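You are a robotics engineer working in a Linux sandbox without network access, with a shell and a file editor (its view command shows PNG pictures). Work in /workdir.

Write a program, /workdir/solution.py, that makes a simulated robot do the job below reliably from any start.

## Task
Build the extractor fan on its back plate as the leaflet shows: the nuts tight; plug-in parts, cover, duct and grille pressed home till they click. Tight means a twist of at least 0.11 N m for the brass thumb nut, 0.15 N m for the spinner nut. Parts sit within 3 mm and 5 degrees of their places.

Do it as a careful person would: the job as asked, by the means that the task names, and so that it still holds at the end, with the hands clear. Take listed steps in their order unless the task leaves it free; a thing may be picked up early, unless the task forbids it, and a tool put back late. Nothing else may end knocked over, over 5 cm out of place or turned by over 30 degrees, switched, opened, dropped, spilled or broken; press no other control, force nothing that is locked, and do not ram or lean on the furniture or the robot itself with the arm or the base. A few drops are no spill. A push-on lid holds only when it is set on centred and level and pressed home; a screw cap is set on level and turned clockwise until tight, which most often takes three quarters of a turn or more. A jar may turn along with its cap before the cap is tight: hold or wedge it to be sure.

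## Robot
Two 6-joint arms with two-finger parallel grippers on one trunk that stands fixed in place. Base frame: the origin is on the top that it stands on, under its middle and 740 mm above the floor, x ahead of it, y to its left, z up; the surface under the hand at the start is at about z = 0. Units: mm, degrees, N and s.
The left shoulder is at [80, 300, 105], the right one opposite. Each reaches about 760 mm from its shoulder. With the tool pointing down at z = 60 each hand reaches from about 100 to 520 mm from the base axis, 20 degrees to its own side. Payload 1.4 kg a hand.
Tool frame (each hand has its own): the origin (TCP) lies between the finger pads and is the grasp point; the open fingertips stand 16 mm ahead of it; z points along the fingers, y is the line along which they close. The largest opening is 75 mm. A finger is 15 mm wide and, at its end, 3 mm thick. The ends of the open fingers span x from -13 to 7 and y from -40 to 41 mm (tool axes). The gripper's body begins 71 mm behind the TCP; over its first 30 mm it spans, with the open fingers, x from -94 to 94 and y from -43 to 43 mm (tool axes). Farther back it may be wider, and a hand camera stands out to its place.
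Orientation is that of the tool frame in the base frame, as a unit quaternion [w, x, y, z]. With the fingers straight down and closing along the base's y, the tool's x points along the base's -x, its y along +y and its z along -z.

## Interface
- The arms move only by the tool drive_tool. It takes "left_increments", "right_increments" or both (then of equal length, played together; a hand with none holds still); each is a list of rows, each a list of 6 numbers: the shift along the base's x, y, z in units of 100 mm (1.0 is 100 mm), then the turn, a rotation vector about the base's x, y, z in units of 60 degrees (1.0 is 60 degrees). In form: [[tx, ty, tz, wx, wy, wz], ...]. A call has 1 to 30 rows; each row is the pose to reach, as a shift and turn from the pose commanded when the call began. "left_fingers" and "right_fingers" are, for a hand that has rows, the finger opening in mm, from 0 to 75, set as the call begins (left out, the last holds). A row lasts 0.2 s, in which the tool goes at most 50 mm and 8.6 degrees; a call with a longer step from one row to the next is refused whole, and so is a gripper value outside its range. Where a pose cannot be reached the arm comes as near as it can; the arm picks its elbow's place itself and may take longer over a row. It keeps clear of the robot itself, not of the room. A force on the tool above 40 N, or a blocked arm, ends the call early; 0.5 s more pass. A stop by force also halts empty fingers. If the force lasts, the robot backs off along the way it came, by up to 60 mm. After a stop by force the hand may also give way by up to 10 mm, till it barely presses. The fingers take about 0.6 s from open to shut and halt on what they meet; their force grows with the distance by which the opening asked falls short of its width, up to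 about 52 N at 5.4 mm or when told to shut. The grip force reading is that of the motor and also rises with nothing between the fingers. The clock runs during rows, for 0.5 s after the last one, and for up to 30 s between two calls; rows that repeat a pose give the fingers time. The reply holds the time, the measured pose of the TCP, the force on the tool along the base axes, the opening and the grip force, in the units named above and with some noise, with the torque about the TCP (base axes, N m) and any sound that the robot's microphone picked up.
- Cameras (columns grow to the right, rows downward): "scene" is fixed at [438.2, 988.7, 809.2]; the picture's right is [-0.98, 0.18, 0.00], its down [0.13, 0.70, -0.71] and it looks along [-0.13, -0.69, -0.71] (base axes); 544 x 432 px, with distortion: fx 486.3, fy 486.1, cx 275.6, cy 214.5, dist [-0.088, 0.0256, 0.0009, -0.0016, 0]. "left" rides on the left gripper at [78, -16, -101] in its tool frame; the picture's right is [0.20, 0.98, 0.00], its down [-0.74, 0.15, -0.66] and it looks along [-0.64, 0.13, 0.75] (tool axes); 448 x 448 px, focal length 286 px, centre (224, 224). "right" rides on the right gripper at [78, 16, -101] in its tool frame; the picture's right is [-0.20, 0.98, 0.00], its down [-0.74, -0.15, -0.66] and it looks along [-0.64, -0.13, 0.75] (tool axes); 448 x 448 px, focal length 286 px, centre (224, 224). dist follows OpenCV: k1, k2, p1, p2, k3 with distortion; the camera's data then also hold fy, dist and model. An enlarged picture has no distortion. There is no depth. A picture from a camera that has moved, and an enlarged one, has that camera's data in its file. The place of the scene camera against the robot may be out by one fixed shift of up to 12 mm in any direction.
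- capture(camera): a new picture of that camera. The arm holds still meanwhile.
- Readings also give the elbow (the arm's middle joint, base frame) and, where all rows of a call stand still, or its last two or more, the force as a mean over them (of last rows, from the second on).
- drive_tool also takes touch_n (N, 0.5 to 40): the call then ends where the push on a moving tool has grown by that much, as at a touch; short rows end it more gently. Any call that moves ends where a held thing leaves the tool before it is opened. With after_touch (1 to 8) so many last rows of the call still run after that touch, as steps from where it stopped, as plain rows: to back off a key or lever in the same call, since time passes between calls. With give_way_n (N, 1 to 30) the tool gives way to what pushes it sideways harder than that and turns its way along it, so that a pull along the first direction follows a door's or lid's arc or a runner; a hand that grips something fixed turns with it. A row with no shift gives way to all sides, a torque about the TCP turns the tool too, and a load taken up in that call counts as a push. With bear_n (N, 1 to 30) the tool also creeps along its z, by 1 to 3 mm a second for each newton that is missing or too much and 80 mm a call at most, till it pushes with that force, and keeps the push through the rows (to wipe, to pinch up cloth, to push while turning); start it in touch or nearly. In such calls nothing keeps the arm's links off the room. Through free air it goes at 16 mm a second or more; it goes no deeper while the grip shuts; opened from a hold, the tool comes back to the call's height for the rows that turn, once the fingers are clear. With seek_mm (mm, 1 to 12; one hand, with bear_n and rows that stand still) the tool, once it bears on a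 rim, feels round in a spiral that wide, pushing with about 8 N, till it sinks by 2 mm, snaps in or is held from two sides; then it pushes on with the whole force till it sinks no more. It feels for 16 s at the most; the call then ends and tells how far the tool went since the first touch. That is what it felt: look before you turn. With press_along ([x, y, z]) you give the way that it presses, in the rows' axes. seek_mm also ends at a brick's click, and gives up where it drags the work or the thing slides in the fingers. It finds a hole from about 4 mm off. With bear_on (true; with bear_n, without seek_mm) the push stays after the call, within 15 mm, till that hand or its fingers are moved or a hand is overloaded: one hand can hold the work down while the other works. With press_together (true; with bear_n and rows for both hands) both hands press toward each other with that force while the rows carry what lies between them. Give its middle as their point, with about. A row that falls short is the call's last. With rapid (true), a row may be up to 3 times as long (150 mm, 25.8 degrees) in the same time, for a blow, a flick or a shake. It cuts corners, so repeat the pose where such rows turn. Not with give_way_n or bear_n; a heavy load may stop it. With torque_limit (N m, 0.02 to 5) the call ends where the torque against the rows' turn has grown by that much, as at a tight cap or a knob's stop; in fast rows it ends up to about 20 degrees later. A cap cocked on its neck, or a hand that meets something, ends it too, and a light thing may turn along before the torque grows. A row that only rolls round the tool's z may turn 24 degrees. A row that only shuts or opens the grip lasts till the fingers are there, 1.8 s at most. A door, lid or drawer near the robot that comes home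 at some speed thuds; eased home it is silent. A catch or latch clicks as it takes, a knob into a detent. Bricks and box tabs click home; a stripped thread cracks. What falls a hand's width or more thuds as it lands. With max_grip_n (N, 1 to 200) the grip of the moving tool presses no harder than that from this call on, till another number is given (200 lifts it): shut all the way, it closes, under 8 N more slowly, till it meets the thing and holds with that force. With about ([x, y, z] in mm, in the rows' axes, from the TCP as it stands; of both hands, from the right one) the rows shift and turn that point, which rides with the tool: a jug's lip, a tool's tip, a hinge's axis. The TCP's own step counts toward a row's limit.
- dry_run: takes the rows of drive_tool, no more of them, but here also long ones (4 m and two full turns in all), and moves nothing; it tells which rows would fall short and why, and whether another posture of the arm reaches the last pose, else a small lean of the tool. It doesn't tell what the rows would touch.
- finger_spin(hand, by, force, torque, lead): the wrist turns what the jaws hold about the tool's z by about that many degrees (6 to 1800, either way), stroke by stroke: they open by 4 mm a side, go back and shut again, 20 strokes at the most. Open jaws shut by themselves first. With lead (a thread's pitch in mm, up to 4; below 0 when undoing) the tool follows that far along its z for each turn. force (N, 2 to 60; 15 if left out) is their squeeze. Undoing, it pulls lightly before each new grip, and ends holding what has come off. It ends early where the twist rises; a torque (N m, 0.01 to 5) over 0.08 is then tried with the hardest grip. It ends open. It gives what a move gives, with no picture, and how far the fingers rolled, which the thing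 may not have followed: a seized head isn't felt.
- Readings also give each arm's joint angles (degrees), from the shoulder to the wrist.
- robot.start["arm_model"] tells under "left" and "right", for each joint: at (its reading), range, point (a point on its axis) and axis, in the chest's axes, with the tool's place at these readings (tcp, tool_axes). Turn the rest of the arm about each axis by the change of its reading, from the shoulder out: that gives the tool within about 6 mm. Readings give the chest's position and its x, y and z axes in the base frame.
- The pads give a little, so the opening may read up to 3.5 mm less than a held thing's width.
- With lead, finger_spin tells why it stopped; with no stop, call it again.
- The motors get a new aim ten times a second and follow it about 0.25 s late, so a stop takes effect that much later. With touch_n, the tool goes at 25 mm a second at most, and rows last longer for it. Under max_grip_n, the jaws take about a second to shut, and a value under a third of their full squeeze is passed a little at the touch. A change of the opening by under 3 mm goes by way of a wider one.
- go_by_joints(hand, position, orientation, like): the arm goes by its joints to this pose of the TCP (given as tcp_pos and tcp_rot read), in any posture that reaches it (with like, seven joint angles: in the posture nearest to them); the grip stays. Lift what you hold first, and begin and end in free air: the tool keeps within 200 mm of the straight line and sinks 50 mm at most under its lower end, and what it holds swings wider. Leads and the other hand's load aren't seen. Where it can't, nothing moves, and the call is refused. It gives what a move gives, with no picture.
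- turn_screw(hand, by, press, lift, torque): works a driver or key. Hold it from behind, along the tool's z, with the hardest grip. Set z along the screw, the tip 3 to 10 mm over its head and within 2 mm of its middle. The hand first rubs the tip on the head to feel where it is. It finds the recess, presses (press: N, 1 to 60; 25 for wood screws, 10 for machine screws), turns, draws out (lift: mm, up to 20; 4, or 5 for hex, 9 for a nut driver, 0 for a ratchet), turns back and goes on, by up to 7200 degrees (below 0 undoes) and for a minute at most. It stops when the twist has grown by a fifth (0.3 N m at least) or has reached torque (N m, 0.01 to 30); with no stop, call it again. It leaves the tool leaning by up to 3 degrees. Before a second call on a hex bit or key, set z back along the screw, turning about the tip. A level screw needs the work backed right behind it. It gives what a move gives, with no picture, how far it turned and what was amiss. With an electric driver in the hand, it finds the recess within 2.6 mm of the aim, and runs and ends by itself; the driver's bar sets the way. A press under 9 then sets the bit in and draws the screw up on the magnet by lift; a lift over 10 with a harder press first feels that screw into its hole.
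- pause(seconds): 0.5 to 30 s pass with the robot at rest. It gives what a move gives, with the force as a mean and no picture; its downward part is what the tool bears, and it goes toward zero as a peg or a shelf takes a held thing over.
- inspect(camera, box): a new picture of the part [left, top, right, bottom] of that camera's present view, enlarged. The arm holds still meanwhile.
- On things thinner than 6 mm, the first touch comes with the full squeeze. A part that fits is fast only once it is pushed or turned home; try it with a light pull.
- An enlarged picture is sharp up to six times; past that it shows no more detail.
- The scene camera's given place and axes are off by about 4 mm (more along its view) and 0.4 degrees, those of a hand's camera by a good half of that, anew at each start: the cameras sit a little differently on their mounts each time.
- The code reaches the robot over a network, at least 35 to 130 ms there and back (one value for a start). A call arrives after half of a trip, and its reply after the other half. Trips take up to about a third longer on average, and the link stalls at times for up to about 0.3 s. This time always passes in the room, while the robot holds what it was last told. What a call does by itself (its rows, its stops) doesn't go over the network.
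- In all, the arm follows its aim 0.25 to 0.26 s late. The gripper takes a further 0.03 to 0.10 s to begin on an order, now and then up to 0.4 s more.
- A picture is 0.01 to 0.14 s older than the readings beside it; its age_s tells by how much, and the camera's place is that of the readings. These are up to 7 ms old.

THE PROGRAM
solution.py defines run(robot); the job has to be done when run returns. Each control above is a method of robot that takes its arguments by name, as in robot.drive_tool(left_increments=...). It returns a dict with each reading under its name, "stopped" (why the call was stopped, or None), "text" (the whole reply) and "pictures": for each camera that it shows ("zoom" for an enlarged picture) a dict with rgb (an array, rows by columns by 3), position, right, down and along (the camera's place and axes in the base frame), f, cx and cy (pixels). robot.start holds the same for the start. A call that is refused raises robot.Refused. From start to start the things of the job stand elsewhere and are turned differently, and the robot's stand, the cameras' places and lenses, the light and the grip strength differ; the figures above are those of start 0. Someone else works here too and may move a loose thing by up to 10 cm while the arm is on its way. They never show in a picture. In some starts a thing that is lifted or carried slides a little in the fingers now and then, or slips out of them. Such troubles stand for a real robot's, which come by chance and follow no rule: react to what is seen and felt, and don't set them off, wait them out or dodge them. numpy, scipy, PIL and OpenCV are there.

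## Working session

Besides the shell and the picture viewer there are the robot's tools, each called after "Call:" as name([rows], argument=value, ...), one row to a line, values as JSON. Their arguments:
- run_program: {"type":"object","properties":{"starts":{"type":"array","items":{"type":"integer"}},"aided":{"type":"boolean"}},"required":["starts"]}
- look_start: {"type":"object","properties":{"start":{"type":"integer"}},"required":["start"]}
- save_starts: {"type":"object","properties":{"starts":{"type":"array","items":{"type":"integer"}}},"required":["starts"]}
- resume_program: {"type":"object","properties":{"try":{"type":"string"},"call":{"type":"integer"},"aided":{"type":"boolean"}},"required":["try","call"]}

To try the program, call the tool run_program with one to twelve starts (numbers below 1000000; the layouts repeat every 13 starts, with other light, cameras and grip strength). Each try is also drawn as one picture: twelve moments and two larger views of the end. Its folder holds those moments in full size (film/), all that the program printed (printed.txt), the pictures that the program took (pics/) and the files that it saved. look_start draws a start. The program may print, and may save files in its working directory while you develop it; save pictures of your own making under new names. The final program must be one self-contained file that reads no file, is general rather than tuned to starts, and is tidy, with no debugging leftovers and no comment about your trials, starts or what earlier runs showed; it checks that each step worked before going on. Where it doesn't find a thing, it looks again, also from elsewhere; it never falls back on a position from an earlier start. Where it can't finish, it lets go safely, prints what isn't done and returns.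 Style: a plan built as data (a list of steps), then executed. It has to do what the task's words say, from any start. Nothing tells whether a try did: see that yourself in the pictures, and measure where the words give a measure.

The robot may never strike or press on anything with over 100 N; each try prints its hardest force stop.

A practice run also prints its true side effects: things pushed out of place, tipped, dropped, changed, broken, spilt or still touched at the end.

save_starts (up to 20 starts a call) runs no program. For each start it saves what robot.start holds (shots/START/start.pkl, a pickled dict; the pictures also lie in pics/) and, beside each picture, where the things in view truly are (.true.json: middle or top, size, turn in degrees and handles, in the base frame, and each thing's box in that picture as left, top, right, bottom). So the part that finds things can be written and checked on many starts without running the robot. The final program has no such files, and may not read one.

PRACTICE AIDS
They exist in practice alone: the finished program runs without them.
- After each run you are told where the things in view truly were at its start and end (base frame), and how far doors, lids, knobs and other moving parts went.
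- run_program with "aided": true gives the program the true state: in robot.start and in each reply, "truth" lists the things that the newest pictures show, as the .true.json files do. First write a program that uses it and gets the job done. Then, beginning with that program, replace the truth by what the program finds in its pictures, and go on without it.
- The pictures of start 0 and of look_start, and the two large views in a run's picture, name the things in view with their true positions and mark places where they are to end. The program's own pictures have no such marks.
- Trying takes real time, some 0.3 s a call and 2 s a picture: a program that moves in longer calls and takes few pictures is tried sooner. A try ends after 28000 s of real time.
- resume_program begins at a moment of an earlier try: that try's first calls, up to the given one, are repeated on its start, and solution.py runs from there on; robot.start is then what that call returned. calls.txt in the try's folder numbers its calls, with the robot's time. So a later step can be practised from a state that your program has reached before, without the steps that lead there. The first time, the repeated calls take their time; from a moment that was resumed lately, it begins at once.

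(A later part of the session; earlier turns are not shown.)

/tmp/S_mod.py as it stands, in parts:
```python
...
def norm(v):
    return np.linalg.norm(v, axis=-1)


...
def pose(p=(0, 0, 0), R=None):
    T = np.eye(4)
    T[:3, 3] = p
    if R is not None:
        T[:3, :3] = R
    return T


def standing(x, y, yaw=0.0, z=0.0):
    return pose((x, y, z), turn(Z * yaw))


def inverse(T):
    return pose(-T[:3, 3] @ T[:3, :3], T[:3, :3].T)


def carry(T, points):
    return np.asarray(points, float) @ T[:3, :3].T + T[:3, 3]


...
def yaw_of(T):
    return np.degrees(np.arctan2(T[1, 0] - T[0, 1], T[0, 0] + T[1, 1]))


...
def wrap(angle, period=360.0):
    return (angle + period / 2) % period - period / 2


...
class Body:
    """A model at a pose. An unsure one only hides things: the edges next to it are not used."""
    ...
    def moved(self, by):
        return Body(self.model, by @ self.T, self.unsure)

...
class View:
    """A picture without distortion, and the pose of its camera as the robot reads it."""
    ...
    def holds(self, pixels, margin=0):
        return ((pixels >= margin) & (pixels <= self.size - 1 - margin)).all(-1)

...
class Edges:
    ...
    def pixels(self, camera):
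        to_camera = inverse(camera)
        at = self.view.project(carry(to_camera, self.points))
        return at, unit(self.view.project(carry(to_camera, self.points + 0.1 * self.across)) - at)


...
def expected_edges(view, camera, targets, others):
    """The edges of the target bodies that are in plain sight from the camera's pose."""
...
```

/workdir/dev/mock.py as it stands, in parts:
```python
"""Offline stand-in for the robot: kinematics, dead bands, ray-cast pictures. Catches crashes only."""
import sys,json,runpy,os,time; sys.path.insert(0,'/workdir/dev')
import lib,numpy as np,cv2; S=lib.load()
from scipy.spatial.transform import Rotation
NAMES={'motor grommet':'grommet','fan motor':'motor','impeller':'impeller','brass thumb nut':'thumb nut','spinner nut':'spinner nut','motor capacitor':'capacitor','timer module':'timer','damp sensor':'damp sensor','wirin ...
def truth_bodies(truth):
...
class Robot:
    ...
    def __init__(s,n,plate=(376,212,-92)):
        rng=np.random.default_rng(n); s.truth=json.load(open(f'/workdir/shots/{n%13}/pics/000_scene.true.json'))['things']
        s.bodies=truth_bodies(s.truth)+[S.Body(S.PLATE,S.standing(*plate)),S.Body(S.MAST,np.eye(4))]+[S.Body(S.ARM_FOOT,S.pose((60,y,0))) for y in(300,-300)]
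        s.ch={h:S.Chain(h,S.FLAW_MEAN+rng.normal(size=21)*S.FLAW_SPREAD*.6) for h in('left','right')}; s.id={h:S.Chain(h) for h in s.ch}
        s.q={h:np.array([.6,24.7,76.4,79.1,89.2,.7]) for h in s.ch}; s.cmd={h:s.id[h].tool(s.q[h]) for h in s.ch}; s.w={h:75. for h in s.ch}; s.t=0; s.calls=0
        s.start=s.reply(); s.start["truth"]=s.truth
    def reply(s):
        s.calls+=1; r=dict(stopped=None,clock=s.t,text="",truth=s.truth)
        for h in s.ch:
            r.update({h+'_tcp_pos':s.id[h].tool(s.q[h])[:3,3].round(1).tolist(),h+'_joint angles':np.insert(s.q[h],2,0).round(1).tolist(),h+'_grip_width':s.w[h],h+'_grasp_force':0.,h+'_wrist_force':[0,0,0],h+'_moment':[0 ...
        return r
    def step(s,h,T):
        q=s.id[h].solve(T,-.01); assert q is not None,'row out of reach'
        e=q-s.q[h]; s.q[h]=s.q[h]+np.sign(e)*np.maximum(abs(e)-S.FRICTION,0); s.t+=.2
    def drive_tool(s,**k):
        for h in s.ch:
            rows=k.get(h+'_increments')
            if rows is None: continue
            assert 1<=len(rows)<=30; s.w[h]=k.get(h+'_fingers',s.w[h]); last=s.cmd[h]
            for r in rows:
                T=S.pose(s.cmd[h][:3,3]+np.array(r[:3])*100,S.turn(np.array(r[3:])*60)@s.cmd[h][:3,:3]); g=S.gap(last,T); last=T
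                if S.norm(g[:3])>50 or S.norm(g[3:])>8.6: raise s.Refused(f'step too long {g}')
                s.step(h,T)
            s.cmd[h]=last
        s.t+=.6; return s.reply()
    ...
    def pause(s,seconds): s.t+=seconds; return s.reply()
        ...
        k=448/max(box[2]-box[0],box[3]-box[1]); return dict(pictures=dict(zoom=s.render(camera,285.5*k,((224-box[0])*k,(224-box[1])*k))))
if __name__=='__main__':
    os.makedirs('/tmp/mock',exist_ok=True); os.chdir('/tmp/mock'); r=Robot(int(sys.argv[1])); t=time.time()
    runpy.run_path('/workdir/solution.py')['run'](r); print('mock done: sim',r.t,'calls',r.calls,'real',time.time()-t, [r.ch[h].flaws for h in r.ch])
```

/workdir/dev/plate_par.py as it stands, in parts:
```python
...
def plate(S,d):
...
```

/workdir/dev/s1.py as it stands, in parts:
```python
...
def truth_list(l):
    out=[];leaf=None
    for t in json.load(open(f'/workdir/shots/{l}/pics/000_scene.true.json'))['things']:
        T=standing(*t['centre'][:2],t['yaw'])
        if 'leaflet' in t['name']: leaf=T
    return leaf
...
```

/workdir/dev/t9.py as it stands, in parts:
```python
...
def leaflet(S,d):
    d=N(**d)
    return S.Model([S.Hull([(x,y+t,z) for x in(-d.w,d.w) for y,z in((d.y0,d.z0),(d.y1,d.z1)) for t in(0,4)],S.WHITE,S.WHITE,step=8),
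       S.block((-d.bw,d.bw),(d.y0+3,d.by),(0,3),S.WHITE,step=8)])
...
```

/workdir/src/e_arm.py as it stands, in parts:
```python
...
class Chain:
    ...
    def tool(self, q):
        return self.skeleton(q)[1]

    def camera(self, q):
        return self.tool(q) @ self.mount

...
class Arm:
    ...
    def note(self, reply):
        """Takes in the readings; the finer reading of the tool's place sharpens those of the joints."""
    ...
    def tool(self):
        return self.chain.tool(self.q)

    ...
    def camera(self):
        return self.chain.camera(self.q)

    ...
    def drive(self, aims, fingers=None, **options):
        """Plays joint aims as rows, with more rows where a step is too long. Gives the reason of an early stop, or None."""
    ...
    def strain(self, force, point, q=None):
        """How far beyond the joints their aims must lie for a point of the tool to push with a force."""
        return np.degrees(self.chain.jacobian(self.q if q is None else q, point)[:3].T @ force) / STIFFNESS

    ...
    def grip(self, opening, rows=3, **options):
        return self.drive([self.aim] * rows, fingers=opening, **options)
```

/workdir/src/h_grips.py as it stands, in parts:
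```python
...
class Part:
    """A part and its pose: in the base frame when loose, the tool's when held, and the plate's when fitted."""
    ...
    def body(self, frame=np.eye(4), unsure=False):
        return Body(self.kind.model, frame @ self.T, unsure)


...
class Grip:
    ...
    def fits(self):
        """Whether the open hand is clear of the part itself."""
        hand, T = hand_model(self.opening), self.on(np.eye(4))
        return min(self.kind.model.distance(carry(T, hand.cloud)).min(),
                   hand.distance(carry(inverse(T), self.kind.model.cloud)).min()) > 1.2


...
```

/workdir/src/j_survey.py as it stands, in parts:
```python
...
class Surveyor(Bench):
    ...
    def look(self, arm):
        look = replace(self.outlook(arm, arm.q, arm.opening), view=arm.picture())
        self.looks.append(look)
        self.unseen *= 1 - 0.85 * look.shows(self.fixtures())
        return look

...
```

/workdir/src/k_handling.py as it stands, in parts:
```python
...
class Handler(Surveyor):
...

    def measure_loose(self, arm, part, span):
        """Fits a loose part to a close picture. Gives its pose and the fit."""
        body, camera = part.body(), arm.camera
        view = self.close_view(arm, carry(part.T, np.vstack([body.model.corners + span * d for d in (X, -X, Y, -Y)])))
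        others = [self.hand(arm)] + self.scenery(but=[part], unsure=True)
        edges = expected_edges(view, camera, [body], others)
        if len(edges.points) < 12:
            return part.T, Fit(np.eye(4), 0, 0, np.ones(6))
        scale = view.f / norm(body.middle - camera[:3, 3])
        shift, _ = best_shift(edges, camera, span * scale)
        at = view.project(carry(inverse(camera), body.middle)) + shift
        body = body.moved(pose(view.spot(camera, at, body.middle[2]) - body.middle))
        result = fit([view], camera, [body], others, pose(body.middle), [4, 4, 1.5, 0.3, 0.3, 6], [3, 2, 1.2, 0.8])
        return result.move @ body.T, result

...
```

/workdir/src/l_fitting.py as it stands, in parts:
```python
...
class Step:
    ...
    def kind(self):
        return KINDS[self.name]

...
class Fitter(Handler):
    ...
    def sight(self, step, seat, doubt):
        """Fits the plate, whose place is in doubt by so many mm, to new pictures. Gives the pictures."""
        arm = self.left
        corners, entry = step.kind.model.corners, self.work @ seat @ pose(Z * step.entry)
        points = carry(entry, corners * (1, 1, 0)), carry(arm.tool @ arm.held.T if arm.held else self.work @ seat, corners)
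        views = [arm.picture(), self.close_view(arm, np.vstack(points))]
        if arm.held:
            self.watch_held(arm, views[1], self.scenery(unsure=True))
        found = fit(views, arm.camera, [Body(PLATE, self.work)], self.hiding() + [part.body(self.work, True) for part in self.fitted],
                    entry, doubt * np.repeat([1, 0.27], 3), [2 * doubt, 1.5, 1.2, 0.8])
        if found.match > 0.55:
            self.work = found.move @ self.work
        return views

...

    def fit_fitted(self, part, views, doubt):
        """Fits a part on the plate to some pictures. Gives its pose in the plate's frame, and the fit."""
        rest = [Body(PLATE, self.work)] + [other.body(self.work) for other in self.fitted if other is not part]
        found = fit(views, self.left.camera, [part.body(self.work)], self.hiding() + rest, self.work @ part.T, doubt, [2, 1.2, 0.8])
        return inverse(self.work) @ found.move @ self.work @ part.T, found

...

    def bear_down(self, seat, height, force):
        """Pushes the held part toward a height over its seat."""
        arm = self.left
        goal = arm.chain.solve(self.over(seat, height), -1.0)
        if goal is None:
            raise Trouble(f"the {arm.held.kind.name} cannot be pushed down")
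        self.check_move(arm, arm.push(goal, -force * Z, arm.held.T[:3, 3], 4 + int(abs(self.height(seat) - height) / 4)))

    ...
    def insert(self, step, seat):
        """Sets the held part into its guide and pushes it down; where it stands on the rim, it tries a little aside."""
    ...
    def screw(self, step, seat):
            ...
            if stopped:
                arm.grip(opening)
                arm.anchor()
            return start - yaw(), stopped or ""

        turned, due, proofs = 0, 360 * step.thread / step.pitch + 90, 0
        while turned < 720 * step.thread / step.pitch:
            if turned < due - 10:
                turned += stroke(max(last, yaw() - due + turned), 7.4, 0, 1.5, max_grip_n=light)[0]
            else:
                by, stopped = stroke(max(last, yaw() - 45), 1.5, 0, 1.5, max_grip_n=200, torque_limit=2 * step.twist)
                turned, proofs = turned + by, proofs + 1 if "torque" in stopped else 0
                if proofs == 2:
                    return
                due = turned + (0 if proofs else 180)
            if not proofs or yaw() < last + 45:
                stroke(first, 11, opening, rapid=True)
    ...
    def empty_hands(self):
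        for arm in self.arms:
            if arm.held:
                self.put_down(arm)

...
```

```bash
cd /workdir; df -h . | tail -1; du -sh runs; free -g | head -2
cp dev/xlib.py dev/xlib_old.py
cat > dev/lib.py <<'E'
import glob,types,sys,os,numpy as np,cv2,importlib.util
from PIL import Image
def source(): return ''.join(open(f).read() for f in sorted(glob.glob('/workdir/src/*.py')))
def load():
    if 'S_mod' in sys.modules: return sys.modules['S_mod']
    path='S_src.py' if '/runs/' in os.getcwd() and os.path.exists('solution.py') and not os.path.exists('S_src.py') else '/tmp/S_%d.py'%os.getpid()
    open(path,'w').write(source()); sys.dont_write_bytecode=True
    spec=importlib.util.spec_from_file_location('S_mod',os.path.abspath(path)); m=importlib.util.module_from_spec(spec); sys.modules['S_mod']=m; spec.loader.exec_module(m); return m
np.set_printoptions(precision=2,suppress=True,linewidth=200)
def overlay(S,view,cam,targets,others,scale=1,col=(0,255,255),im=None):
    if im is None: im=cv2.resize(view.rgb,None,fx=scale,fy=scale,interpolation=cv2.INTER_CUBIC)
    e=S.expected_edges(view,cam,targets,others) if targets else None
    if e is not None and len(e.points):
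        for p in e.pixels(cam)[0]:
            x,y=np.round((p+.5)*scale-.5).astype(int); im[y,x]=col
            if scale>=2: im[y-1:y+1,x-1:x+1]=col
    return im
def sheet(ims,out,cols=3):
    h=max(i.shape[0] for i in ims);w=max(i.shape[1] for i in ims);rows=-(-len(ims)//cols)
    W=np.zeros((h*rows,w*cols,3),np.uint8)
    for k,i in enumerate(ims): W[k//cols*h:k//cols*h+i.shape[0],k%cols*w:k%cols*w+i.shape[1]]=i
    Image.fromarray(W).save(out)
E
cat > dev/xlib.py <<'E'
"""Helpers for experiments: from xlib import *"""
import sys,os,pickle,time,json; sys.path.insert(0,'/workdir/dev')
from mock import S,NAMES,lib
globals().update({k:v for k,v in vars(S).items() if not k.startswith('__')})
def truth_parts(b,layout):
    for t in json.load(open(f'/workdir/shots/{layout}/pics/000_scene.true.json'))['things']:
        T=standing(*t['centre'][:2],t['yaw'])
        if 'leaflet' in t['name']: b.leaflet=T
        else: b.loose.append(Part(KINDS[NAMES[t['name']]],T@pose((0,-11*(t['name']=='fan motor'),0)),0.8))
class P(pickle.Pickler):
    def persistent_id(s,o):
        if o is s.robot: return 'robot'
        if isinstance(o,Kind): return o.name
    def reducer_override(s,o):
        if isinstance(o,View): return (_view,(o.rgb,o.f,o.centre,o.read))
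        return NotImplemented
def _view(rgb,f,c,read): return View(dict(rgb=rgb,f=f,cx=c[0]+.5,cy=c[1]+.5,position=read[:3,3],right=read[:3,0],down=read[:3,1],along=read[:3,2]))
class U(pickle.Unpickler):
    def persistent_load(s,i): return s.robot if i=='robot' else KINDS[i]
def save(b,name,looks=True):
    for a in b.arms: a.reply={k:v for k,v in a.reply.items() if k!='pictures'}
    keep=b.looks
    if not looks: b.looks=[replace(l,view=None) for l in keep]
    with open(name+'.state','wb') as f: p=P(f); p.robot=b.robot; p.dump(b)
    b.looks=keep
def restore(robot,path):
    u=U(open(path,'rb')); u.robot=robot; b=u.load()
    r=robot.pause(seconds=0.5)
    for a in b.arms:
        q=a.q; a.note(r)
        if abs(q-a.q).max()>.25: print('restore: q differs',a.name,a.q-q)
    return b
def offline(path):
    u=U(open(path,'rb')); u.robot=None; return u.load()
def show(views,cam,targets,others,name):
    lib.sheet([lib.overlay(S,v,cam,targets,others,2) for v in views],name,2)
def extra(a): return [l for l in a.reply['text'].split('\n') if l and not l.startswith(('left','right','clock','chest'))]
def tru(a,name): return [(t['centre'],t['yaw'],t['tilt']) for t in a.reply.get('truth',[]) if name in t['name']]
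def pic(path):
    from PIL import Image
    p=json.load(open(path.replace('.png','.json'))); p['rgb']=np.array(Image.open(path).convert('RGB')); return View(p)
def layout_of(robot):
    mine={(t['name'],tuple(t['centre'])) for t in robot.start['truth']}
    return max(range(13),key=lambda l:len(mine&{(t['name'],tuple(t['centre'])) for t in json.load(open(f'/workdir/shots/{l}/pics/000_scene.true.json'))['things']}))
E
cat > dev/wrap.py <<'E'
"""Logging around the program: log.txt, dNNN.pkl (fits, drawn on demand by dev/d.py), states."""
from xlib import *
import traceback
G=dict(clock=0,n=0,pics=0,calls=0,b=None); fits=[]
def log(*a):
    with open('log.txt','a') as f: print('%5.0f'%G['clock'],*a,file=f)
def r1(v,n=1): return np.round(np.asarray(v,float),n)+0.0
def hook(cls,name):
    old=getattr(cls,name)
    def deco(f):
        setattr(cls,name,lambda *a,**k:f(old,*a,**k)); return f
    return deco
@hook(Arm,'note')
def _(old,a,reply):
    old(a,reply); G['clock']=reply['clock']; G['calls']+=1; e=extra(a)
    if e and G['calls']>2 or reply.get('stopped'): log('      reply',a.name,'w',a.opening,r1(a.tool[:3,3]),'F',reply[a.name+'_wrist_force'],'|',reply['stopped'],'|',[x[:150] for x in e])
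    return reply
@hook(Arm,'picture')
def _(old,a,box=None):
    v=old(a,box); G['pics']+=1; v.no=G['pics']; return v
@hook(Arm,'pulse')
def _(old,a,step):
    q=a.q; st=a.pulse_start.copy(); old(a,step); G['pulses']=G.get('pulses',0)+1
    open('pulses.txt','a').write(json.dumps([a.name,q.tolist(),step.tolist(),(a.q-q).tolist(),st.tolist(),a.held and a.held.kind.name])+'\n')
@hook(Arm,'follow')
def _(old,a,path,*p,**k):
    q0=a.q; r=old(a,path,*p,**k)
    if not r: open('lags.txt','a').write(json.dumps([a.name,a.held and a.held.kind.name,a.q.tolist(),(a.q-path[-1]).tolist(),np.sign(path[-1]-([q0]+list(path))[-2]).tolist(),(a.strain(Z,a.held.body().middle) if a.held else np.zeros(6)).tolist(),a.held and a.held.kind.weight])+'\n')
    return r
@hook(Arm,'trim')
def _(old,a,goal,point,*p,**k):
    G['pulses']=0; r=old(a,goal,point,*p,**k); e=gap(goal@pose(point),a.tool@pose(point))
    log('    trim',G['pulses'],'pulses, off',r1(e)); return r
@hook(S,'fit')
def _(old,views,cam,t,o,*a):
    r=old(views,cam,t,o,*a); fits.append((views,cam,[x.moved(r.move) for x in t],o,r)); del fits[:-20]; return r
KEY={id(m):k for k,m in MODELS.items()}|{id(PLATE):'plate',id(LEAFLET):'leaflet',id(MAST):'mast',id(ARM_FOOT):'foot'}
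def dump(b,arm,views,targets):
    G['n']+=1; os.makedirs('d',exist_ok=True)
    with open('d/%03d.pkl'%G['n'],'wb') as f:
        pickle.dump(dict(pics=[v.no for v in views],cam=arm.camera,tool=arm.tool,opening=arm.opening,targets=[(KEY[id(t.model)],t.T) for t in targets],
            loose=[(p.kind.name,p.T) for p in b.loose],held=arm.held and (arm.held.kind.name,arm.held.T),work=b.work,fitted=[(p.kind.name,p.T) for p in b.fitted]),f)
    return 'd%03d'%G['n']
def listing(b): return ' '.join('%s(%.0f,%.0f|%.2f)'%(p.kind.name[:4],*p.T[:2,3],p.merit) for p in sorted(b.loose,key=lambda p:p.kind.name))
@hook(Surveyor,'look')
def _(old,b,arm):
    l=old(b,arm); log('    look',arm.name,'pic',l.view.no,r1(arm.camera[:3,3],0)); return l
@hook(Surveyor,'notice')
def _(old,b,look):
    was=list(b.loose); old(b,look); f=lambda p:'%s(%.0f,%.0f|%.2f)'%(p.kind.name,*p.T[:2,3],p.merit)
    near=lambda p,L:any(q.kind is p.kind and norm(q.T[:2,3]-p.T[:2,3])<15 for q in L)
    new=[f(p) for p in b.loose if not near(p,was)]; gone=[f(p) for p in was if not near(p,b.loose)]
    if new or gone: log('    notice pic',look.view.no,'+',*new,'-',*gone)
@hook(Surveyor,'survey')
def _(old,b):
    G['b']=b; old(b); log('SURVEY',len(b.looks),'looks',len(b.gauge.sightings),'sightings; plate',r1(b.plate[:2,3]),r1(yaw_of(b.plate)),'leaflet',b.leaflet is not None and (r1(b.leaflet[:2,3]),r1(yaw_of(b.leaflet))),listing(b)); save(b,'survey')
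@hook(Handler,'measure_loose')
def _(old,b,arm,part,span):
    fits.clear(); T,r=old(b,arm,part,span)
    log('   loose',part.kind.name,'m %.2f'%r.match,r.count,'moved',r1(gap(part.T,T)),dump(b,arm,fits[-1][0],[Body(part.kind.model,T)]) if fits else ''); return T,r
@hook(Handler,'pick')
def _(old,b,arm,part,grip):
    log('  pick',arm.name,part.kind.name,r1(part.T[:2,3],0),'tilt',grip.tilt,'skew',round(yaw_of(grip.askew))); old(b,arm,part,grip)
    log('   held w',arm.opening,'m %.2f'%arm.held.merit,'off',r1(gap(inverse(grip.T),arm.held.T)),dump(b,arm,fits[-1][0],[arm.held.body(arm.tool)]))
@hook(Handler,'watch_held')
def _(old,b,arm,view,others):
    fits.clear(); T=arm.held.T; old(b,arm,view,others); G['held']=fits[0][4].match
    if len(fits)>1: log('   WATCH m %.2f'%fits[0][4].match,'best %.2f'%max(f[4].match for f in fits[1:]),'moved',r1(gap(T,arm.held.T)),dump(b,arm,[view],[arm.held.body(arm.tool)]))
@hook(Handler,'put_down')
def _(old,b,arm,*a):
    log('  put_down',arm.name,arm.held.kind.name); old(b,arm,*a); log('   put at',r1(b.loose[-1].T[:2,3],0))
@hook(Fitter,'sight')
def _(old,b,step,seat,doubt):
    w=b.work; views=old(b,step,seat,doubt); a=b.left; r=[f[4] for f in fits if f[2][0].model is PLATE][-1]
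    d=dump(b,a,views,[Body(PLATE,b.work)]+[p.body(b.work) for p in b.fitted]+([a.held.body(a.tool)] if a.held else []))
    rel=inverse(b.work@seat)@a.tool@a.held.T if a.held else None
    log('   sight m %.2f'%r.match,r.count,'jump',r1(gap(w@seat,b.work@seat)[:3]),*(('held %.2f'%G['held'],'rel',r1(rel[:3,3]),'lean',r1(np.degrees(rel[:2,2])),'yaw %.1f'%yaw_of(rel)) if a.held else ()),d); return views
@hook(Fitter,'fit_fitted')
def _(old,b,part,views,doubt):
    T,r=old(b,part,views,doubt); log('   fitted?',part.kind.name,'m %.2f'%r.match,r.count,'off',r1(gap(part.T,T)),'sd',r1(r.spread)); return T,r
@hook(Fitter,'bear_down')
def _(old,b,seat,h,force):
    a=b.left; old(b,seat,h,force); rel=inverse(b.work@seat)@a.tool@a.held.T
    log('   push to',h,force,'N -> rel',r1(rel[:3,3]),'F',a.reply['left_wrist_force'],'clicks',a.clicks,'w',a.opening)
@hook(Arm,'drive')
def _(old,a,aims,fingers=None,**k):
    r=old(a,aims,fingers,**k)
    if fingers==0 and not a.held and 'max_grip_n' in k and len(aims)>4: log('    stroke',k,'z %.1f'%a.tool[2,3],'q6 %.0f'%a.q[5],'w',a.opening,'g',a.reply[a.name+'_grasp_force'],'Mz',a.reply[a.name+'_moment'][2],[t for t in tru(a,'nut') if t[0][2]>30 and norm(t[0][:2]-a.tool[:2,3])<25])
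    return r
@hook(Fitter,'install')
def _(old,b,step):
    log('STEP',PLAN.index(step),step.name)
    try: old(b,step)
    except (Trouble,b.robot.Refused) as e: log('TROUBLE',repr(e),[f.name for f in traceback.extract_tb(e.__traceback__) if f.name not in('_','<lambda>')]); raise
    save(b,'s%02d'%PLAN.index(step),False)
def go(robot):
    t=time.process_time()
    try: S.run(robot)
    except BaseException:
        log('CRASH',traceback.format_exc())
        if G['b']: save(G['b'],'crash',False)
        raise
    log('END cpu %.0f'%(time.process_time()-t),G['calls'],'calls',G['pics'],'pics')
E
cat > solution.py <<'E'
import sys; sys.path.insert(0,'/workdir/dev')
import wrap
def run(robot): wrap.go(robot)
E
python - <<'E'
import re
s=open('/workdir/dev/mock.py').read()
s=s.replace('''        s.start=s.reply(); s.start["truth"]=s.truth''','''        s.held={h:None for h in s.ch}; s.text=''; s.stop=None; s.plate=S.standing(*plate); s.clicked=set(); s.spun=0; s.rng=rng
        s.start=s.reply(); s.start["truth"]=s.truth
    def fingers(s,h,w):
        T=s.ch[h].tool(s.q[h]); tip=S.carry(T,(0,0,12))
        if w==0 and not s.held[h]:
            for b in s.bodies:
                k=[k for k in S.KINDS.values() if k.model is b.model]
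                if k and min(S.norm(S.carry(b.T,x.at)-tip) for x in k[0].holds)<8: s.held[h]=(b,S.inverse(T)@b.T,k[0]); s.w[h]=k[0].holds[0].width
        if w>0 and s.held[h]:
            b,_,k=s.held[h]; s.held[h]=None; rel=S.inverse(s.plate)@b.T
            st=[x for x in S.PLAN if x.kind is k and S.norm(rel[:2,3]-x.at[:2])<5]
            b.T=s.plate@S.standing(*st[0].at[:2],S.yaw_of(rel),st[0].at[2]) if st else S.standing(*b.T[:2,3],S.yaw_of(b.T))
        if not s.held[h]: s.w[h]=w''')
s=s.replace('r=dict(stopped=None,clock=s.t,text="",truth=s.truth)',"r=dict(stopped=s.stop,clock=s.t,text=s.text,truth=s.truth); s.text=''; s.stop=None")
s=s.replace("s.t+=.2\n","""s.t+=.2
        if s.held[h]:
            b,G,k=s.held[h]; b.T=s.ch[h].tool(s.q[h])@G; rel=S.inverse(s.plate)@b.T
            for x in S.PLAN:
                if x.kind is k and x.finish=='press' and S.norm(rel[:2,3]-x.at[:2])<2 and rel[2,3]<x.at[2]+1 and k.name not in s.clicked: s.clicked.add(k.name); s.text='heard: snap'
""")
s=s.replace("s.w[h]=k.get(h+'_fingers',s.w[h]); last=s.cmd[h]","""last=s.cmd[h]
            if h+'_fingers' in k: s.fingers(h,k[h+'_fingers'])
            if 'torque_limit' in k: s.stop='torque'; rows=rows[:6]""")
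s=s.replace("if S.norm(g[:3])>50 or S.norm(g[3:])>8.6:","if max(S.norm(g[:3])/50,S.norm(g[3:])/8.6)>(3 if k.get('rapid') else 1):")
s=s.replace("os.makedirs('/tmp/mock',exist_ok=True); os.chdir('/tmp/mock'); r=Robot(int(sys.argv[1]));","d='/tmp/mock'+sys.argv[1]; os.system('rm -rf '+d); os.makedirs(d); os.chdir(d); r=Robot(int(sys.argv[1]),json.load(open('/workdir/dev/plates.json'))[str(int(sys.argv[1])%13)]);")
s=s.replace(", [r.ch[h].flaws for h in r.ch])",")")
open('/workdir/dev/mock.py','w').write(s)
E
export OMP_NUM_THREADS=1 OPENBLAS_NUM_THREADS=1
(timeout 500 python dev/mock.py 4 > /tmp/m4.txt 2>&1 &) ; timeout 240 python dev/mock.py 1 > /tmp/m1.txt 2>&1; tail -20 /tmp/m4.txt /tmp/m1.txt; tail -40 /tmp/mock1/log.txt
```

```text
/dev/vda        252G  4.4G   77G   6% /
2.7G	runs
               total        used        free      shared  buff/cache   available
Mem:               3           0           3           0           0           3
  435 STEP 2 grommet
  442     look right pic 68 [186.  28. 233.]
  448     look right pic 69 [ 357. -203.  282.]
  452     look left pic 70 [364. 434. 293.]
  457     look right pic 71 [ 424. -232.  243.]
  462     look left pic 72 [193. -25. 236.]
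  467     look left pic 73 [445. 278. 246.]
  476     look right pic 74 [165. -49. 233.]
  481     look left pic 75 [111. 553. 255.]
  495     look right pic 76 [ 174. -487.  267.]
  500     look left pic 77 [361. 202. 284.]
  503     look left pic 78 [369. 368. 284.]
  512     look left pic 79 [179. 482. 262.]
  518     look right pic 80 [ 353. -311.  243.]
  521     look right pic 81 [391. -17. 268.]
  538     look left pic 82 [217.   5. 256.]
  548     look left pic 83 [108. 150. 242.]
  554     look left pic 84 [445. 328. 252.]
  557     look left pic 85 [432. 123. 261.]
  559     look right pic 86 [ 425. -123.  267.]
  571     look right pic 87 [ 96.  53. 234.]
  574     look left pic 88 [344. 387. 242.]
  578     look right pic 89 [ 231. -228.  252.]
  582     look right pic 90 [ 426. -486.  253.]
  586     look left pic 91 [159. 421. 242.]
  589     look right pic 92 [ 122. -486.  252.]
  597     look left pic 93 [361. 202. 284.]
  600     look left pic 94 [341. 446. 283.]
  612     look right pic 95 [ 166. -459.  346.]
  622     look left pic 96 [196.  82. 256.]
  628     look left pic 97 [383. 168. 237.]
  628 TROUBLE Trouble('no grommet is to be seen') ['install', 'fetch', 'find']
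  628 STEP 2 grommet
  640     look left pic 98 [179. 482. 262.]
  644     look left pic 99 [271. 341. 261.]
  647     look left pic 100 [465. 227. 261.]
  650     look left pic 101 [374.  31. 261.]
  656     look left pic 102 [ 85. -79. 243.]
  665     look right pic 103 [ 372. -286.  282.]
  669     look left pic 104 [ 40.  60. 284.]tail: option used in invalid context -- 2
```

```bash
cd /workdir; pkill -f mock.py; cat /tmp/m4.txt; head -150 /tmp/mock4/log.txt | cut -c1-260; grep -E "SURVEY|TROUBLE" /tmp/mock1/log.txt; python -c "
import json
print([(t['name'],t['centre']) for t in json.load(open('shots/1/pics/000_scene.true.json'))['things']])"
```

```text
   14     look right pic 1 [ 225. -205.  240.]
   29     look left pic 2 [157. 249. 256.]
   40     look left pic 3 [210. 282. 286.]
   50     look left pic 4 [275. 341. 293.]
   64     look right pic 5 [138. 175. 247.]
   74     look right pic 6 [299.  81. 257.]
   77     look left pic 7 [198. 359. 252.]
   86     look right pic 8 [ 182. -222.  254.]
   89     look left pic 9 [139. 288. 252.]
   92     look right pic 10 [ 139. -286.  255.]
   95     look left pic 11 [183. 222. 252.]
  104     look left pic 12 [168. 514. 241.]
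  107     look left pic 13 [193. 420. 241.]
  112     look right pic 14 [ 164. -164.  252.]
  121     look right pic 15 [295.   0. 281.]
  129     look right pic 16 [393. -28. 191.]
  139     look left pic 17 [312. 124. 342.]
  143     look left pic 18 [131. 181. 238.]
  153     look left pic 19 [278. 434. 231.]
  153     notice pic 1 + thumb nut(288,-37|0.92) spinner nut(355,-160|0.90) impeller(468,-1|0.90) motor(135,2|0.88) timer(526,86|0.86) thumb nut(111,134|0.83) cover(461,-132|0.61) -
  153     notice pic 3 + grommet(281,340|0.87) -
  153     notice pic 5 + grommet(448,340|0.82) capacitor(291,68|0.69) cover(531,463|0.32) -
  153     notice pic 6 + grommet(389,414|0.77) duct(497,488|0.59) grille(228,568|0.38) - cover(531,463|0.22)
  153     notice pic 8 + damp sensor(641,-141|0.82) -
  153     notice pic 14 + thumb nut(291,-176|0.93) -
  158     look left pic 20 [ 36. 489. 251.]
  158 SURVEY 20 looks 11 sightings; plate [389.  219.1] -89.9 leaflet False capa(290,68|0.72) cove(460,-133|0.93) damp(641,-141|0.82) duct(497,489|0.91) gril(230,570|0.87) grom(281,339|0.93) grom(389,416|0.93) grom(449,341|0.84) impe(468,-1|0.90) moto(135,2|0.
  158 STEP 0 grommet
  158   pick left grommet [281. 339.] tilt -8 skew 0
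  163    loose grommet m 1.00 121 moved [-1.3  0.   2.3  0.   0.   0.5] d001
  163     look left pic 22 [192. 300. 127.]
  179     trim 14 pulses, off [-2.5 -0.5  1.1 -0.1  0.9  0. ]
  188 TROUBLE Trouble('the fingers have missed the grommet') ['install', 'fetch', 'pick']
  188 STEP 0 grommet
  188   pick left grommet [389. 416.] tilt -8 skew 0
  194    loose grommet m 1.00 120 moved [-0.7  1.   1.8  0.   0.   0.4] d002
  194     look left pic 24 [309. 472. 127.]
  210     trim 14 pulses, off [-2.4 -0.8  1.8 -0.2  0.7  0. ]
  219 TROUBLE Trouble('the fingers have missed the grommet') ['install', 'fetch', 'pick']
  219 STEP 0 grommet
  219   pick left grommet [449. 341.] tilt -8 skew 0
  224    loose grommet m 1.00 120 moved [-0.9 -0.5  1.4  0.   0.   0.6] d003
  224     look left pic 26 [354. 316. 127.]
  227     trim 1 pulses, off [ 1.3  0.2  3.   0.  -0.3  0. ]
  233    held w 16 m 1.00 off [ 0.2 -0.1 -2.3  0.   0.3  0. ] d004
  236    sight m 0.94 814 jump [ 0.6  0.  -0.4] held 1.00 rel [-0.5  0.2 35.3] lean [0.1 0.2] yaw 0.0 d005
  238    sight m 0.94 788 jump [ 0.  -0.1  0. ] held 0.99 rel [ 0.   0.1 30. ] lean [0. 0.] yaw -0.1 d006
  252     trim 14 pulses, off [ 3.1 -2.9  3.5 -1.  -1.5 -0.1]
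  252    sight m 0.94 784 jump [0. 0. 0.] held 0.99 rel [ 3.5 -2.5 28.5] lean [-1.6  0.8] yaw -0.2 d007
  266     trim 14 pulses, off [ 3.2 -2.9  3.5 -1.  -1.5  0. ]
  269    push to 17 3 N -> rel [-3.2  0.6 10.1] F [0, 0, 0] clicks 0 w 16
  272    push to 0.0 3 N -> rel [-3.   0.8 -6.7] F [0, 0, 0] clicks 0 w 16
  277    sight m 0.92 780 jump [0.1 0.1 0.2] d008
  277    fitted? grommet m 0.92 182 off [ 0.1 -1.   0.9 -0.4  0.   0.2] sd [0.4 0.1 0.4 0.4 0.4 3. ]
  277 STEP 1 grommet
  277   pick left grommet [389. 415.] tilt 0 skew 0
  283    loose grommet m 0.97 125 moved [-0.5  1.7  1.6  0.1  0.1  0.2] d009
  283     look left pic 37 [330. 470. 138.]
  299     trim 14 pulses, off [-2.1 -0.5  3.2 -0.2  0.5  0. ]
  304    held w 16 m 0.98 off [-0.8  3.4 -2.4 -1.1  0.3  0. ] d010
  308    sight m 0.97 732 jump [ 0.5 -0.2 -0.1] held 0.94 rel [-0.6  0.1 35. ] lean [-0.1 -0.1] yaw 0.0 d011
  310    sight m 0.98 704 jump [0. 0. 0.] held 0.94 rel [ 0.  -0.1 30. ] lean [0. 0.] yaw 0.0 d012
  324     trim 14 pulses, off [-2.6  0.7  2.6  0.  -0.2  0. ]
  324    sight m 0.97 675 jump [ 0.1  0.  -0.1] held 0.94 rel [-2.7  0.4 27.7] lean [-0.1  0. ] yaw 0.0 d013
  338     trim 14 pulses, off [-2.6  0.7  2.7 -0.1 -0.1  0. ]
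  342    push to 17 3 N -> rel [-0.6 -1.2 11.8] F [0, 0, 0] clicks 0 w 16
  344    push to 0.0 3 N -> rel [-1.3 -1.  -5.1] F [0, 0, 0] clicks 0 w 16
  350    sight m 0.94 660 jump [0.  0.1 0.2] d014
  350    fitted? grommet m 0.95 165 off [-0.3 -0.3  0.8 -0.3  0.3 -0.1] sd [0.2 0.2 0.5 0.4 0.4 3. ]
  350 STEP 2 grommet
  353     look left pic 47 [140. 404. 238.]
  353   pick left grommet [281. 340.] tilt 0 skew 0
  356    loose grommet m 0.98 124 moved [-0.9 -0.3  2.2  0.   0.1  0.5] d015
  356     look left pic 49 [211. 300. 138.]
  372     trim 14 pulses, off [-1.8 -0.3  3.4 -0.1  0.4  0. ]
  378    held w 16 m 1.00 off [-3.7 -0.9 -2.1  0.3 -1.   0. ] d016
  383    sight m 0.96 875 jump [0.5 0.  0.3] held 1.00 rel [-0.4  0.6 34.7] lean [-0.1  0.4] yaw 0.0 d017
  385    sight m 0.95 861 jump [ 0.   0.  -0.1] held 1.00 rel [ 0.1  0.  30.1] lean [0. 0.] yaw 0.0 d018
  389     trim 4 pulses, off [ 0.7 -0.3  4.1 -0.3 -1.2  0. ]
  389    sight m 0.95 858 jump [0. 0. 0.] held 1.00 rel [ 0.3 -0.7 29.1] lean [-0.6  1. ] yaw 0.0 d019
  389     trim 0 pulses, off [ 0.7 -0.3  4.1 -0.4 -1.1  0. ]
  392    push to 17 3 N -> rel [ 0.9  3.4 11.2] F [0, 0, 0] clicks 0 w 16
  394    push to 0.0 3 N -> rel [ 1.   3.5 -5.7] F [0, 0, 0] clicks 0 w 16
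  400    sight m 0.95 828 jump [0. 0. 0.] d020
  400    fitted? grommet m 0.25 174 off [-0.8 -0.5  0.3  0.   0.   0. ] sd [0.4 0.2 0.7 0.5 0.5 3. ]
  400 STEP 3 motor
  400   pick left motor [135.   2.] tilt 0 skew 0
  410    loose motor m 0.81 666 moved [0.7 0.1 0.9 0.  0.2 0. ] d021
  410     look left pic 60 [124.  82. 169.]
  415     trim 3 pulses, off [ 0.3 -1.3  2.8 -0.3 -0.1  0. ]
  421    held w 42 m 0.80 off [-0.3 -0.2 -2.   0.2 -0.6  0. ] d022
  429    sight m 0.96 888 jump [ 0.5 -0.1  0.3] held 0.75 rel [ 0.4  1.1 35.7] lean [ 0.6 -0.4] yaw 0.0 d023
  431    sight m 0.97 817 jump [ 0.1  0.1 -0.1] held 0.66 rel [ 0.2  1.  23.1] lean [ 0.3 -0.3] yaw 0.0 d024
  445     trim 14 pulses, off [ 2.3 -0.5  3.1 -0.3 -1.1  0. ]
  445    sight m 0.96 807 jump [ 0.  -0.1 -0.1] held 0.68 rel [-2.2 -0.8 18.2] lean [1.1 0.3] yaw 0.0 d025
  459     trim 14 pulses, off [ 2.2 -0.4  3.3 -0.3 -1.1  0. ]
  463    push to 7 3 N -> rel [ 0.8 -0.6  4.1] F [0, 0, 0] clicks 0 w 42
  465    push to 0.0 3 N -> rel [ 0.7 -0.6 -2.9] F [0, 0, 0] clicks 0 w 42
  471    sight m 0.94 952 jump [-0.1  0.1  0.1] d026
  471    fitted? motor m 0.79 925 off [ 0.1 -0.1 -0.2 -0.2 -0.4  0.1] sd [0.  0.1 0.1 0.1 0.1 0. ]
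  471 STEP 4 thumb nut
  471   pick left thumb nut [289. -38.] tilt -15 skew 0
  477    loose thumb nut m 0.99 134 moved [-1.2  1.3  1.7  0.1  0.2  1.5] d027
  477     look left pic 71 [218.  49. 128.]
  480     trim 1 pulses, off [ 0.5 -0.7  1.8 -0.1  0.   0. ]
  486    held w 17 m 0.99 off [ 0.  -0.1 -0.4  0.1  0.2 -0.2] d028
  490    sight m 0.94 596 jump [0.2 0.  0. ] held 0.99 rel [ 0.2 -0.2 24.4] lean [ 0.3 -0.1] yaw -0.1 d029
  492    sight m 0.92 571 jump [ 0.  -0.1 -0.1] held 1.00 rel [ 0.4 -0.2 17.1] lean [0. 0.] yaw -0.1 d030
  496     trim 4 pulses, off [ 0.9 -0.2  5.5 -0.4 -1.1  0. ]
  496    sight m 0.91 570 jump [-0.1  0.   0. ] held 1.00 rel [ 0.4 -1.  17.5] lean [-0.4  1.1] yaw -0.1 d031
  496     trim 0 pulses, off [ 1.  -0.3  5.5 -0.4 -1.1  0. ]
  500    push to 6 3 N -> rel [-2.2  5.3 -1. ] F [0, 0, 0] clicks 0 w 17
  505     stroke {'max_grip_n': 24.58823529411765} z 63.8 q6 -114 w 17 g 0.0 Mz 0 []
  520     stroke {'max_grip_n': 24.58823529411765} z 63.5 q6 -114 w 0.0 g 0.0 Mz 0 []
  521 TROUBLE Trouble('the thumb nut has left the fingers') ['install', 'screw', 'stroke']
  521 STEP 4 thumb nut
  521   pick left thumb nut [111. 133.] tilt -15 skew 0
  529    loose thumb nut m 0.99 134 moved [ 0.   1.5  2.4  0.   0.2 -0.5] d032
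  529     look left pic 80 [ 18. 196. 128.]
  545     trim 14 pulses, off [-0.5  2.   1.7 -0.4 -0.1 -0.1]
  551    held w 17 m 1.00 off [-3.7 -2.5 -0.7  0.7 -0.1 -0.3] d033
  556    sight m 0.90 602 jump [0.2 0.  0. ] held 0.96 rel [ 0.3 -0.1 24.4] lean [0.4 0.1] yaw -0.1 d034
  558    sight m 0.89 566 jump [0.  0.  0.1] held 0.95 rel [ 0.4 -0.1 17.3] lean [-0.1  0.1] yaw -0.1 d035
  559     trim 1 pulses, off [ 0.7 -0.1  4.4 -0.3 -1.   0. ]
  559    sight m 0.90 559 jump [-0.1  0.   0. ] held 0.94 rel [ 0.7 -0.4 16.3] lean [-0.7  0.7] yaw -0.1 d036
  559     trim 0 pulses, off [ 0.8 -0.1  4.3 -0.2 -1.   0. ]
  562    push to 6 3 N -> rel [-4.1  4.1 -1. ] F [0, 0, 0] clicks 0 w 17
  567     stroke {'max_grip_n': 24.58823529411765} z 64.0 q6 -114 w 17 g 0.0 Mz 0 []
  582     stroke {'max_grip_n': 24.58823529411765} z 63.6 q6 -114 w 0.0 g 0.0 Mz 0 []
  584 TROUBLE Trouble('the thumb nut has left the fingers') ['install', 'screw', 'stroke']
  584 STEP 4 thumb nut
  592   pick right thumb nut [ 291. -176.] tilt 0 skew 0
  595    loose thumb nut m 0.99 125 moved [-1.1 -0.5  1.1 -0.1  0.2  0.2] d037
  595     look right pic 89 [ 213. -200.  152.]
  611     trim 14 pulses, off [-1.6 -1.2  3.4 -0.2  0.4  0. ]
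  617    held w 17 m 1.00 off [-5.   0.2 -3.9 -0.2 -1.8  0. ] d038
  617   put_down right thumb nut
  621     look right pic 92 [159. -11. 151.]
  623     trim 0 pulses, off [ 0.3 -0.2  5.5  0.   0.   0. ]
  630    put at [199.  56.]
  636   pick left thumb nut [199.  56.] tilt -15 skew 0
  641    loose thumb nut m 0.99 134 moved [ 0.1  1.9  2.   0.1  0.2 -0.3] d039
  641     look left pic 94 [131. 146. 128.]
  641     notice pic 94 + cover(679,-10|0.33) -
  657     trim 14 pulses, off [-1.2  2.3  1.3  0.7  0.4  0.1]
  666 TROUBLE Trouble('the fingers have missed the thumb nut') ['install', 'fetch', 'pick']
  666 STEP 4 thumb nut
  669     look left pic 95 [105. 216. 235.]
  669   pick left thumb nut [200.  57.] tilt -15 skew 0
  671    loose thumb nut m 0.99 134 moved [-0.9  1.3  2.   0.1  0.2  0.8] d040
  279 SURVEY 42 looks 11 sightings; plate [364.8 308.9] -90.0 leaflet False capa(479,-126|0.81) cove(644,-31|0.92) damp(153,-57|0.96) duct(454,527|0.91) gril(173,552|0.95) grom(189,235|0.95) grom(498,349|0.90) impe(443,60|0.94) moto(299,23|0.88) spin(155,36|0.97) thum(135,277|0.92) thum(368,491|0.90) thum(383,432|0.88) time(341,133|0.95)
  318 TROUBLE Trouble('the fingers have missed the grommet') ['install', 'fetch', 'pick']
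  628 TROUBLE Trouble('no grommet is to be seen') ['install', 'fetch', 'find']
[('motor grommet', [504.0, 351.0, 5.0]), ('motor grommet', [194.0, 237.0, 5.0]), ('fan motor', [295.0, 32.0, 39.0]), ('impeller', [449.0, 61.0, 15.0]), ('brass thumb nut', [140.0, 279.0, 11.0]), ('brass thumb nut', [373.0, 493.0, 11.0]), ('brass thumb nut', [388.0, 434.0, 11.0]), ('spinner nut', [160.0, 39.0, 10.0]), ('motor capacitor', [485.0, -124.0, 16.0]), ('timer module', [346.0, 135.0, 15.0]), ('damp sensor', [158.0, -53.0, 13.0]), ('wiring cover', [651.0, -29.0, 21.0]), ('fan duct', [460.0, 530.0, 46.0]), ('fan grille', [178.0, 555.0, 12.0]), ('fan leaflet', [718.0, 271.0, 133.0])]
```

```bash
cd /workdir; python - <<'E'
s=open('/workdir/dev/mock.py').read()
s=s.replace("if __name__=='__main__':\n","if __name__=='__main__':\n    def _p(a,step): a.robot.q[a.name]=a.robot.q[a.name]+step; a.drive([a.q+step])\n    S.Arm.pulse=_p; S.STIFFNESS*=100\n")
open('/workdir/dev/mock.py','w').write(s)
E
export OMP_NUM_THREADS=1 OPENBLAS_NUM_THREADS=1
timeout 570 python dev/mock.py 4 > /tmp/m4.txt 2>&1 &
sleep 120; ps aux | grep mock.py | head -2; wait; tail /tmp/m4.txt; grep -E "STEP|TROUBLE|CRASH|END" /tmp/mock4/log.txt | cut -c1-200
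```

```text
agent     5659  0.0  0.0   7696  3196 ?        S    21:36   0:00 timeout 570 python dev/mock.py 4
thumb nut: the thumb nut has left the fingers
thumb nut: no thumb nut is to be seen
thumb nut: no thumb nut is to be seen
thumb nut: no thumb nut is to be seen
thumb nut: no thumb nut is to be seen
thumb nut: no thumb nut is to be seen
thumb nut: no thumb nut is to be seen
thumb nut: no thumb nut is to be seen
Stopped: the thumb nut cannot be fitted. Not done: thumb nut, thumb nut, thumb nut, damp sensor, timer, capacitor, cover, impeller, spinner nut, duct, grille.
mock done: sim 1686.6000000002057 calls 454 real 461.33367109298706
  158 STEP 0 grommet
  190 STEP 1 grommet
  222 STEP 2 grommet
  255 STEP 3 motor
  296 STEP 4 thumb nut
  343 TROUBLE Trouble('the thumb nut has left the fingers') ['install', 'screw', 'stroke']
  343 STEP 4 thumb nut
  391 TROUBLE Trouble('the thumb nut has left the fingers') ['install', 'screw', 'stroke']
  391 STEP 4 thumb nut
  476 TROUBLE Trouble('the thumb nut has left the fingers') ['install', 'screw', 'stroke']
  476 STEP 4 thumb nut
  649 TROUBLE Trouble('no thumb nut is to be seen') ['install', 'fetch', 'find']
  649 STEP 4 thumb nut
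  835 TROUBLE Trouble('no thumb nut is to be seen') ['install', 'fetch', 'find']
  835 STEP 4 thumb nut
  996 TROUBLE Trouble('no thumb nut is to be seen') ['install', 'fetch', 'find']
  996 STEP 4 thumb nut
 1172 TROUBLE Trouble('no thumb nut is to be seen') ['install', 'fetch', 'find']
 1172 STEP 4 thumb nut
 1326 TROUBLE Trouble('no thumb nut is to be seen') ['install', 'fetch', 'find']
 1326 STEP 4 thumb nut
 1508 TROUBLE Trouble('no thumb nut is to be seen') ['install', 'fetch', 'find']
 1508 STEP 4 thumb nut
 1679 TROUBLE Trouble('no thumb nut is to be seen') ['install', 'fetch', 'find']
 1687 END cpu 462 455 calls 306 pics
```

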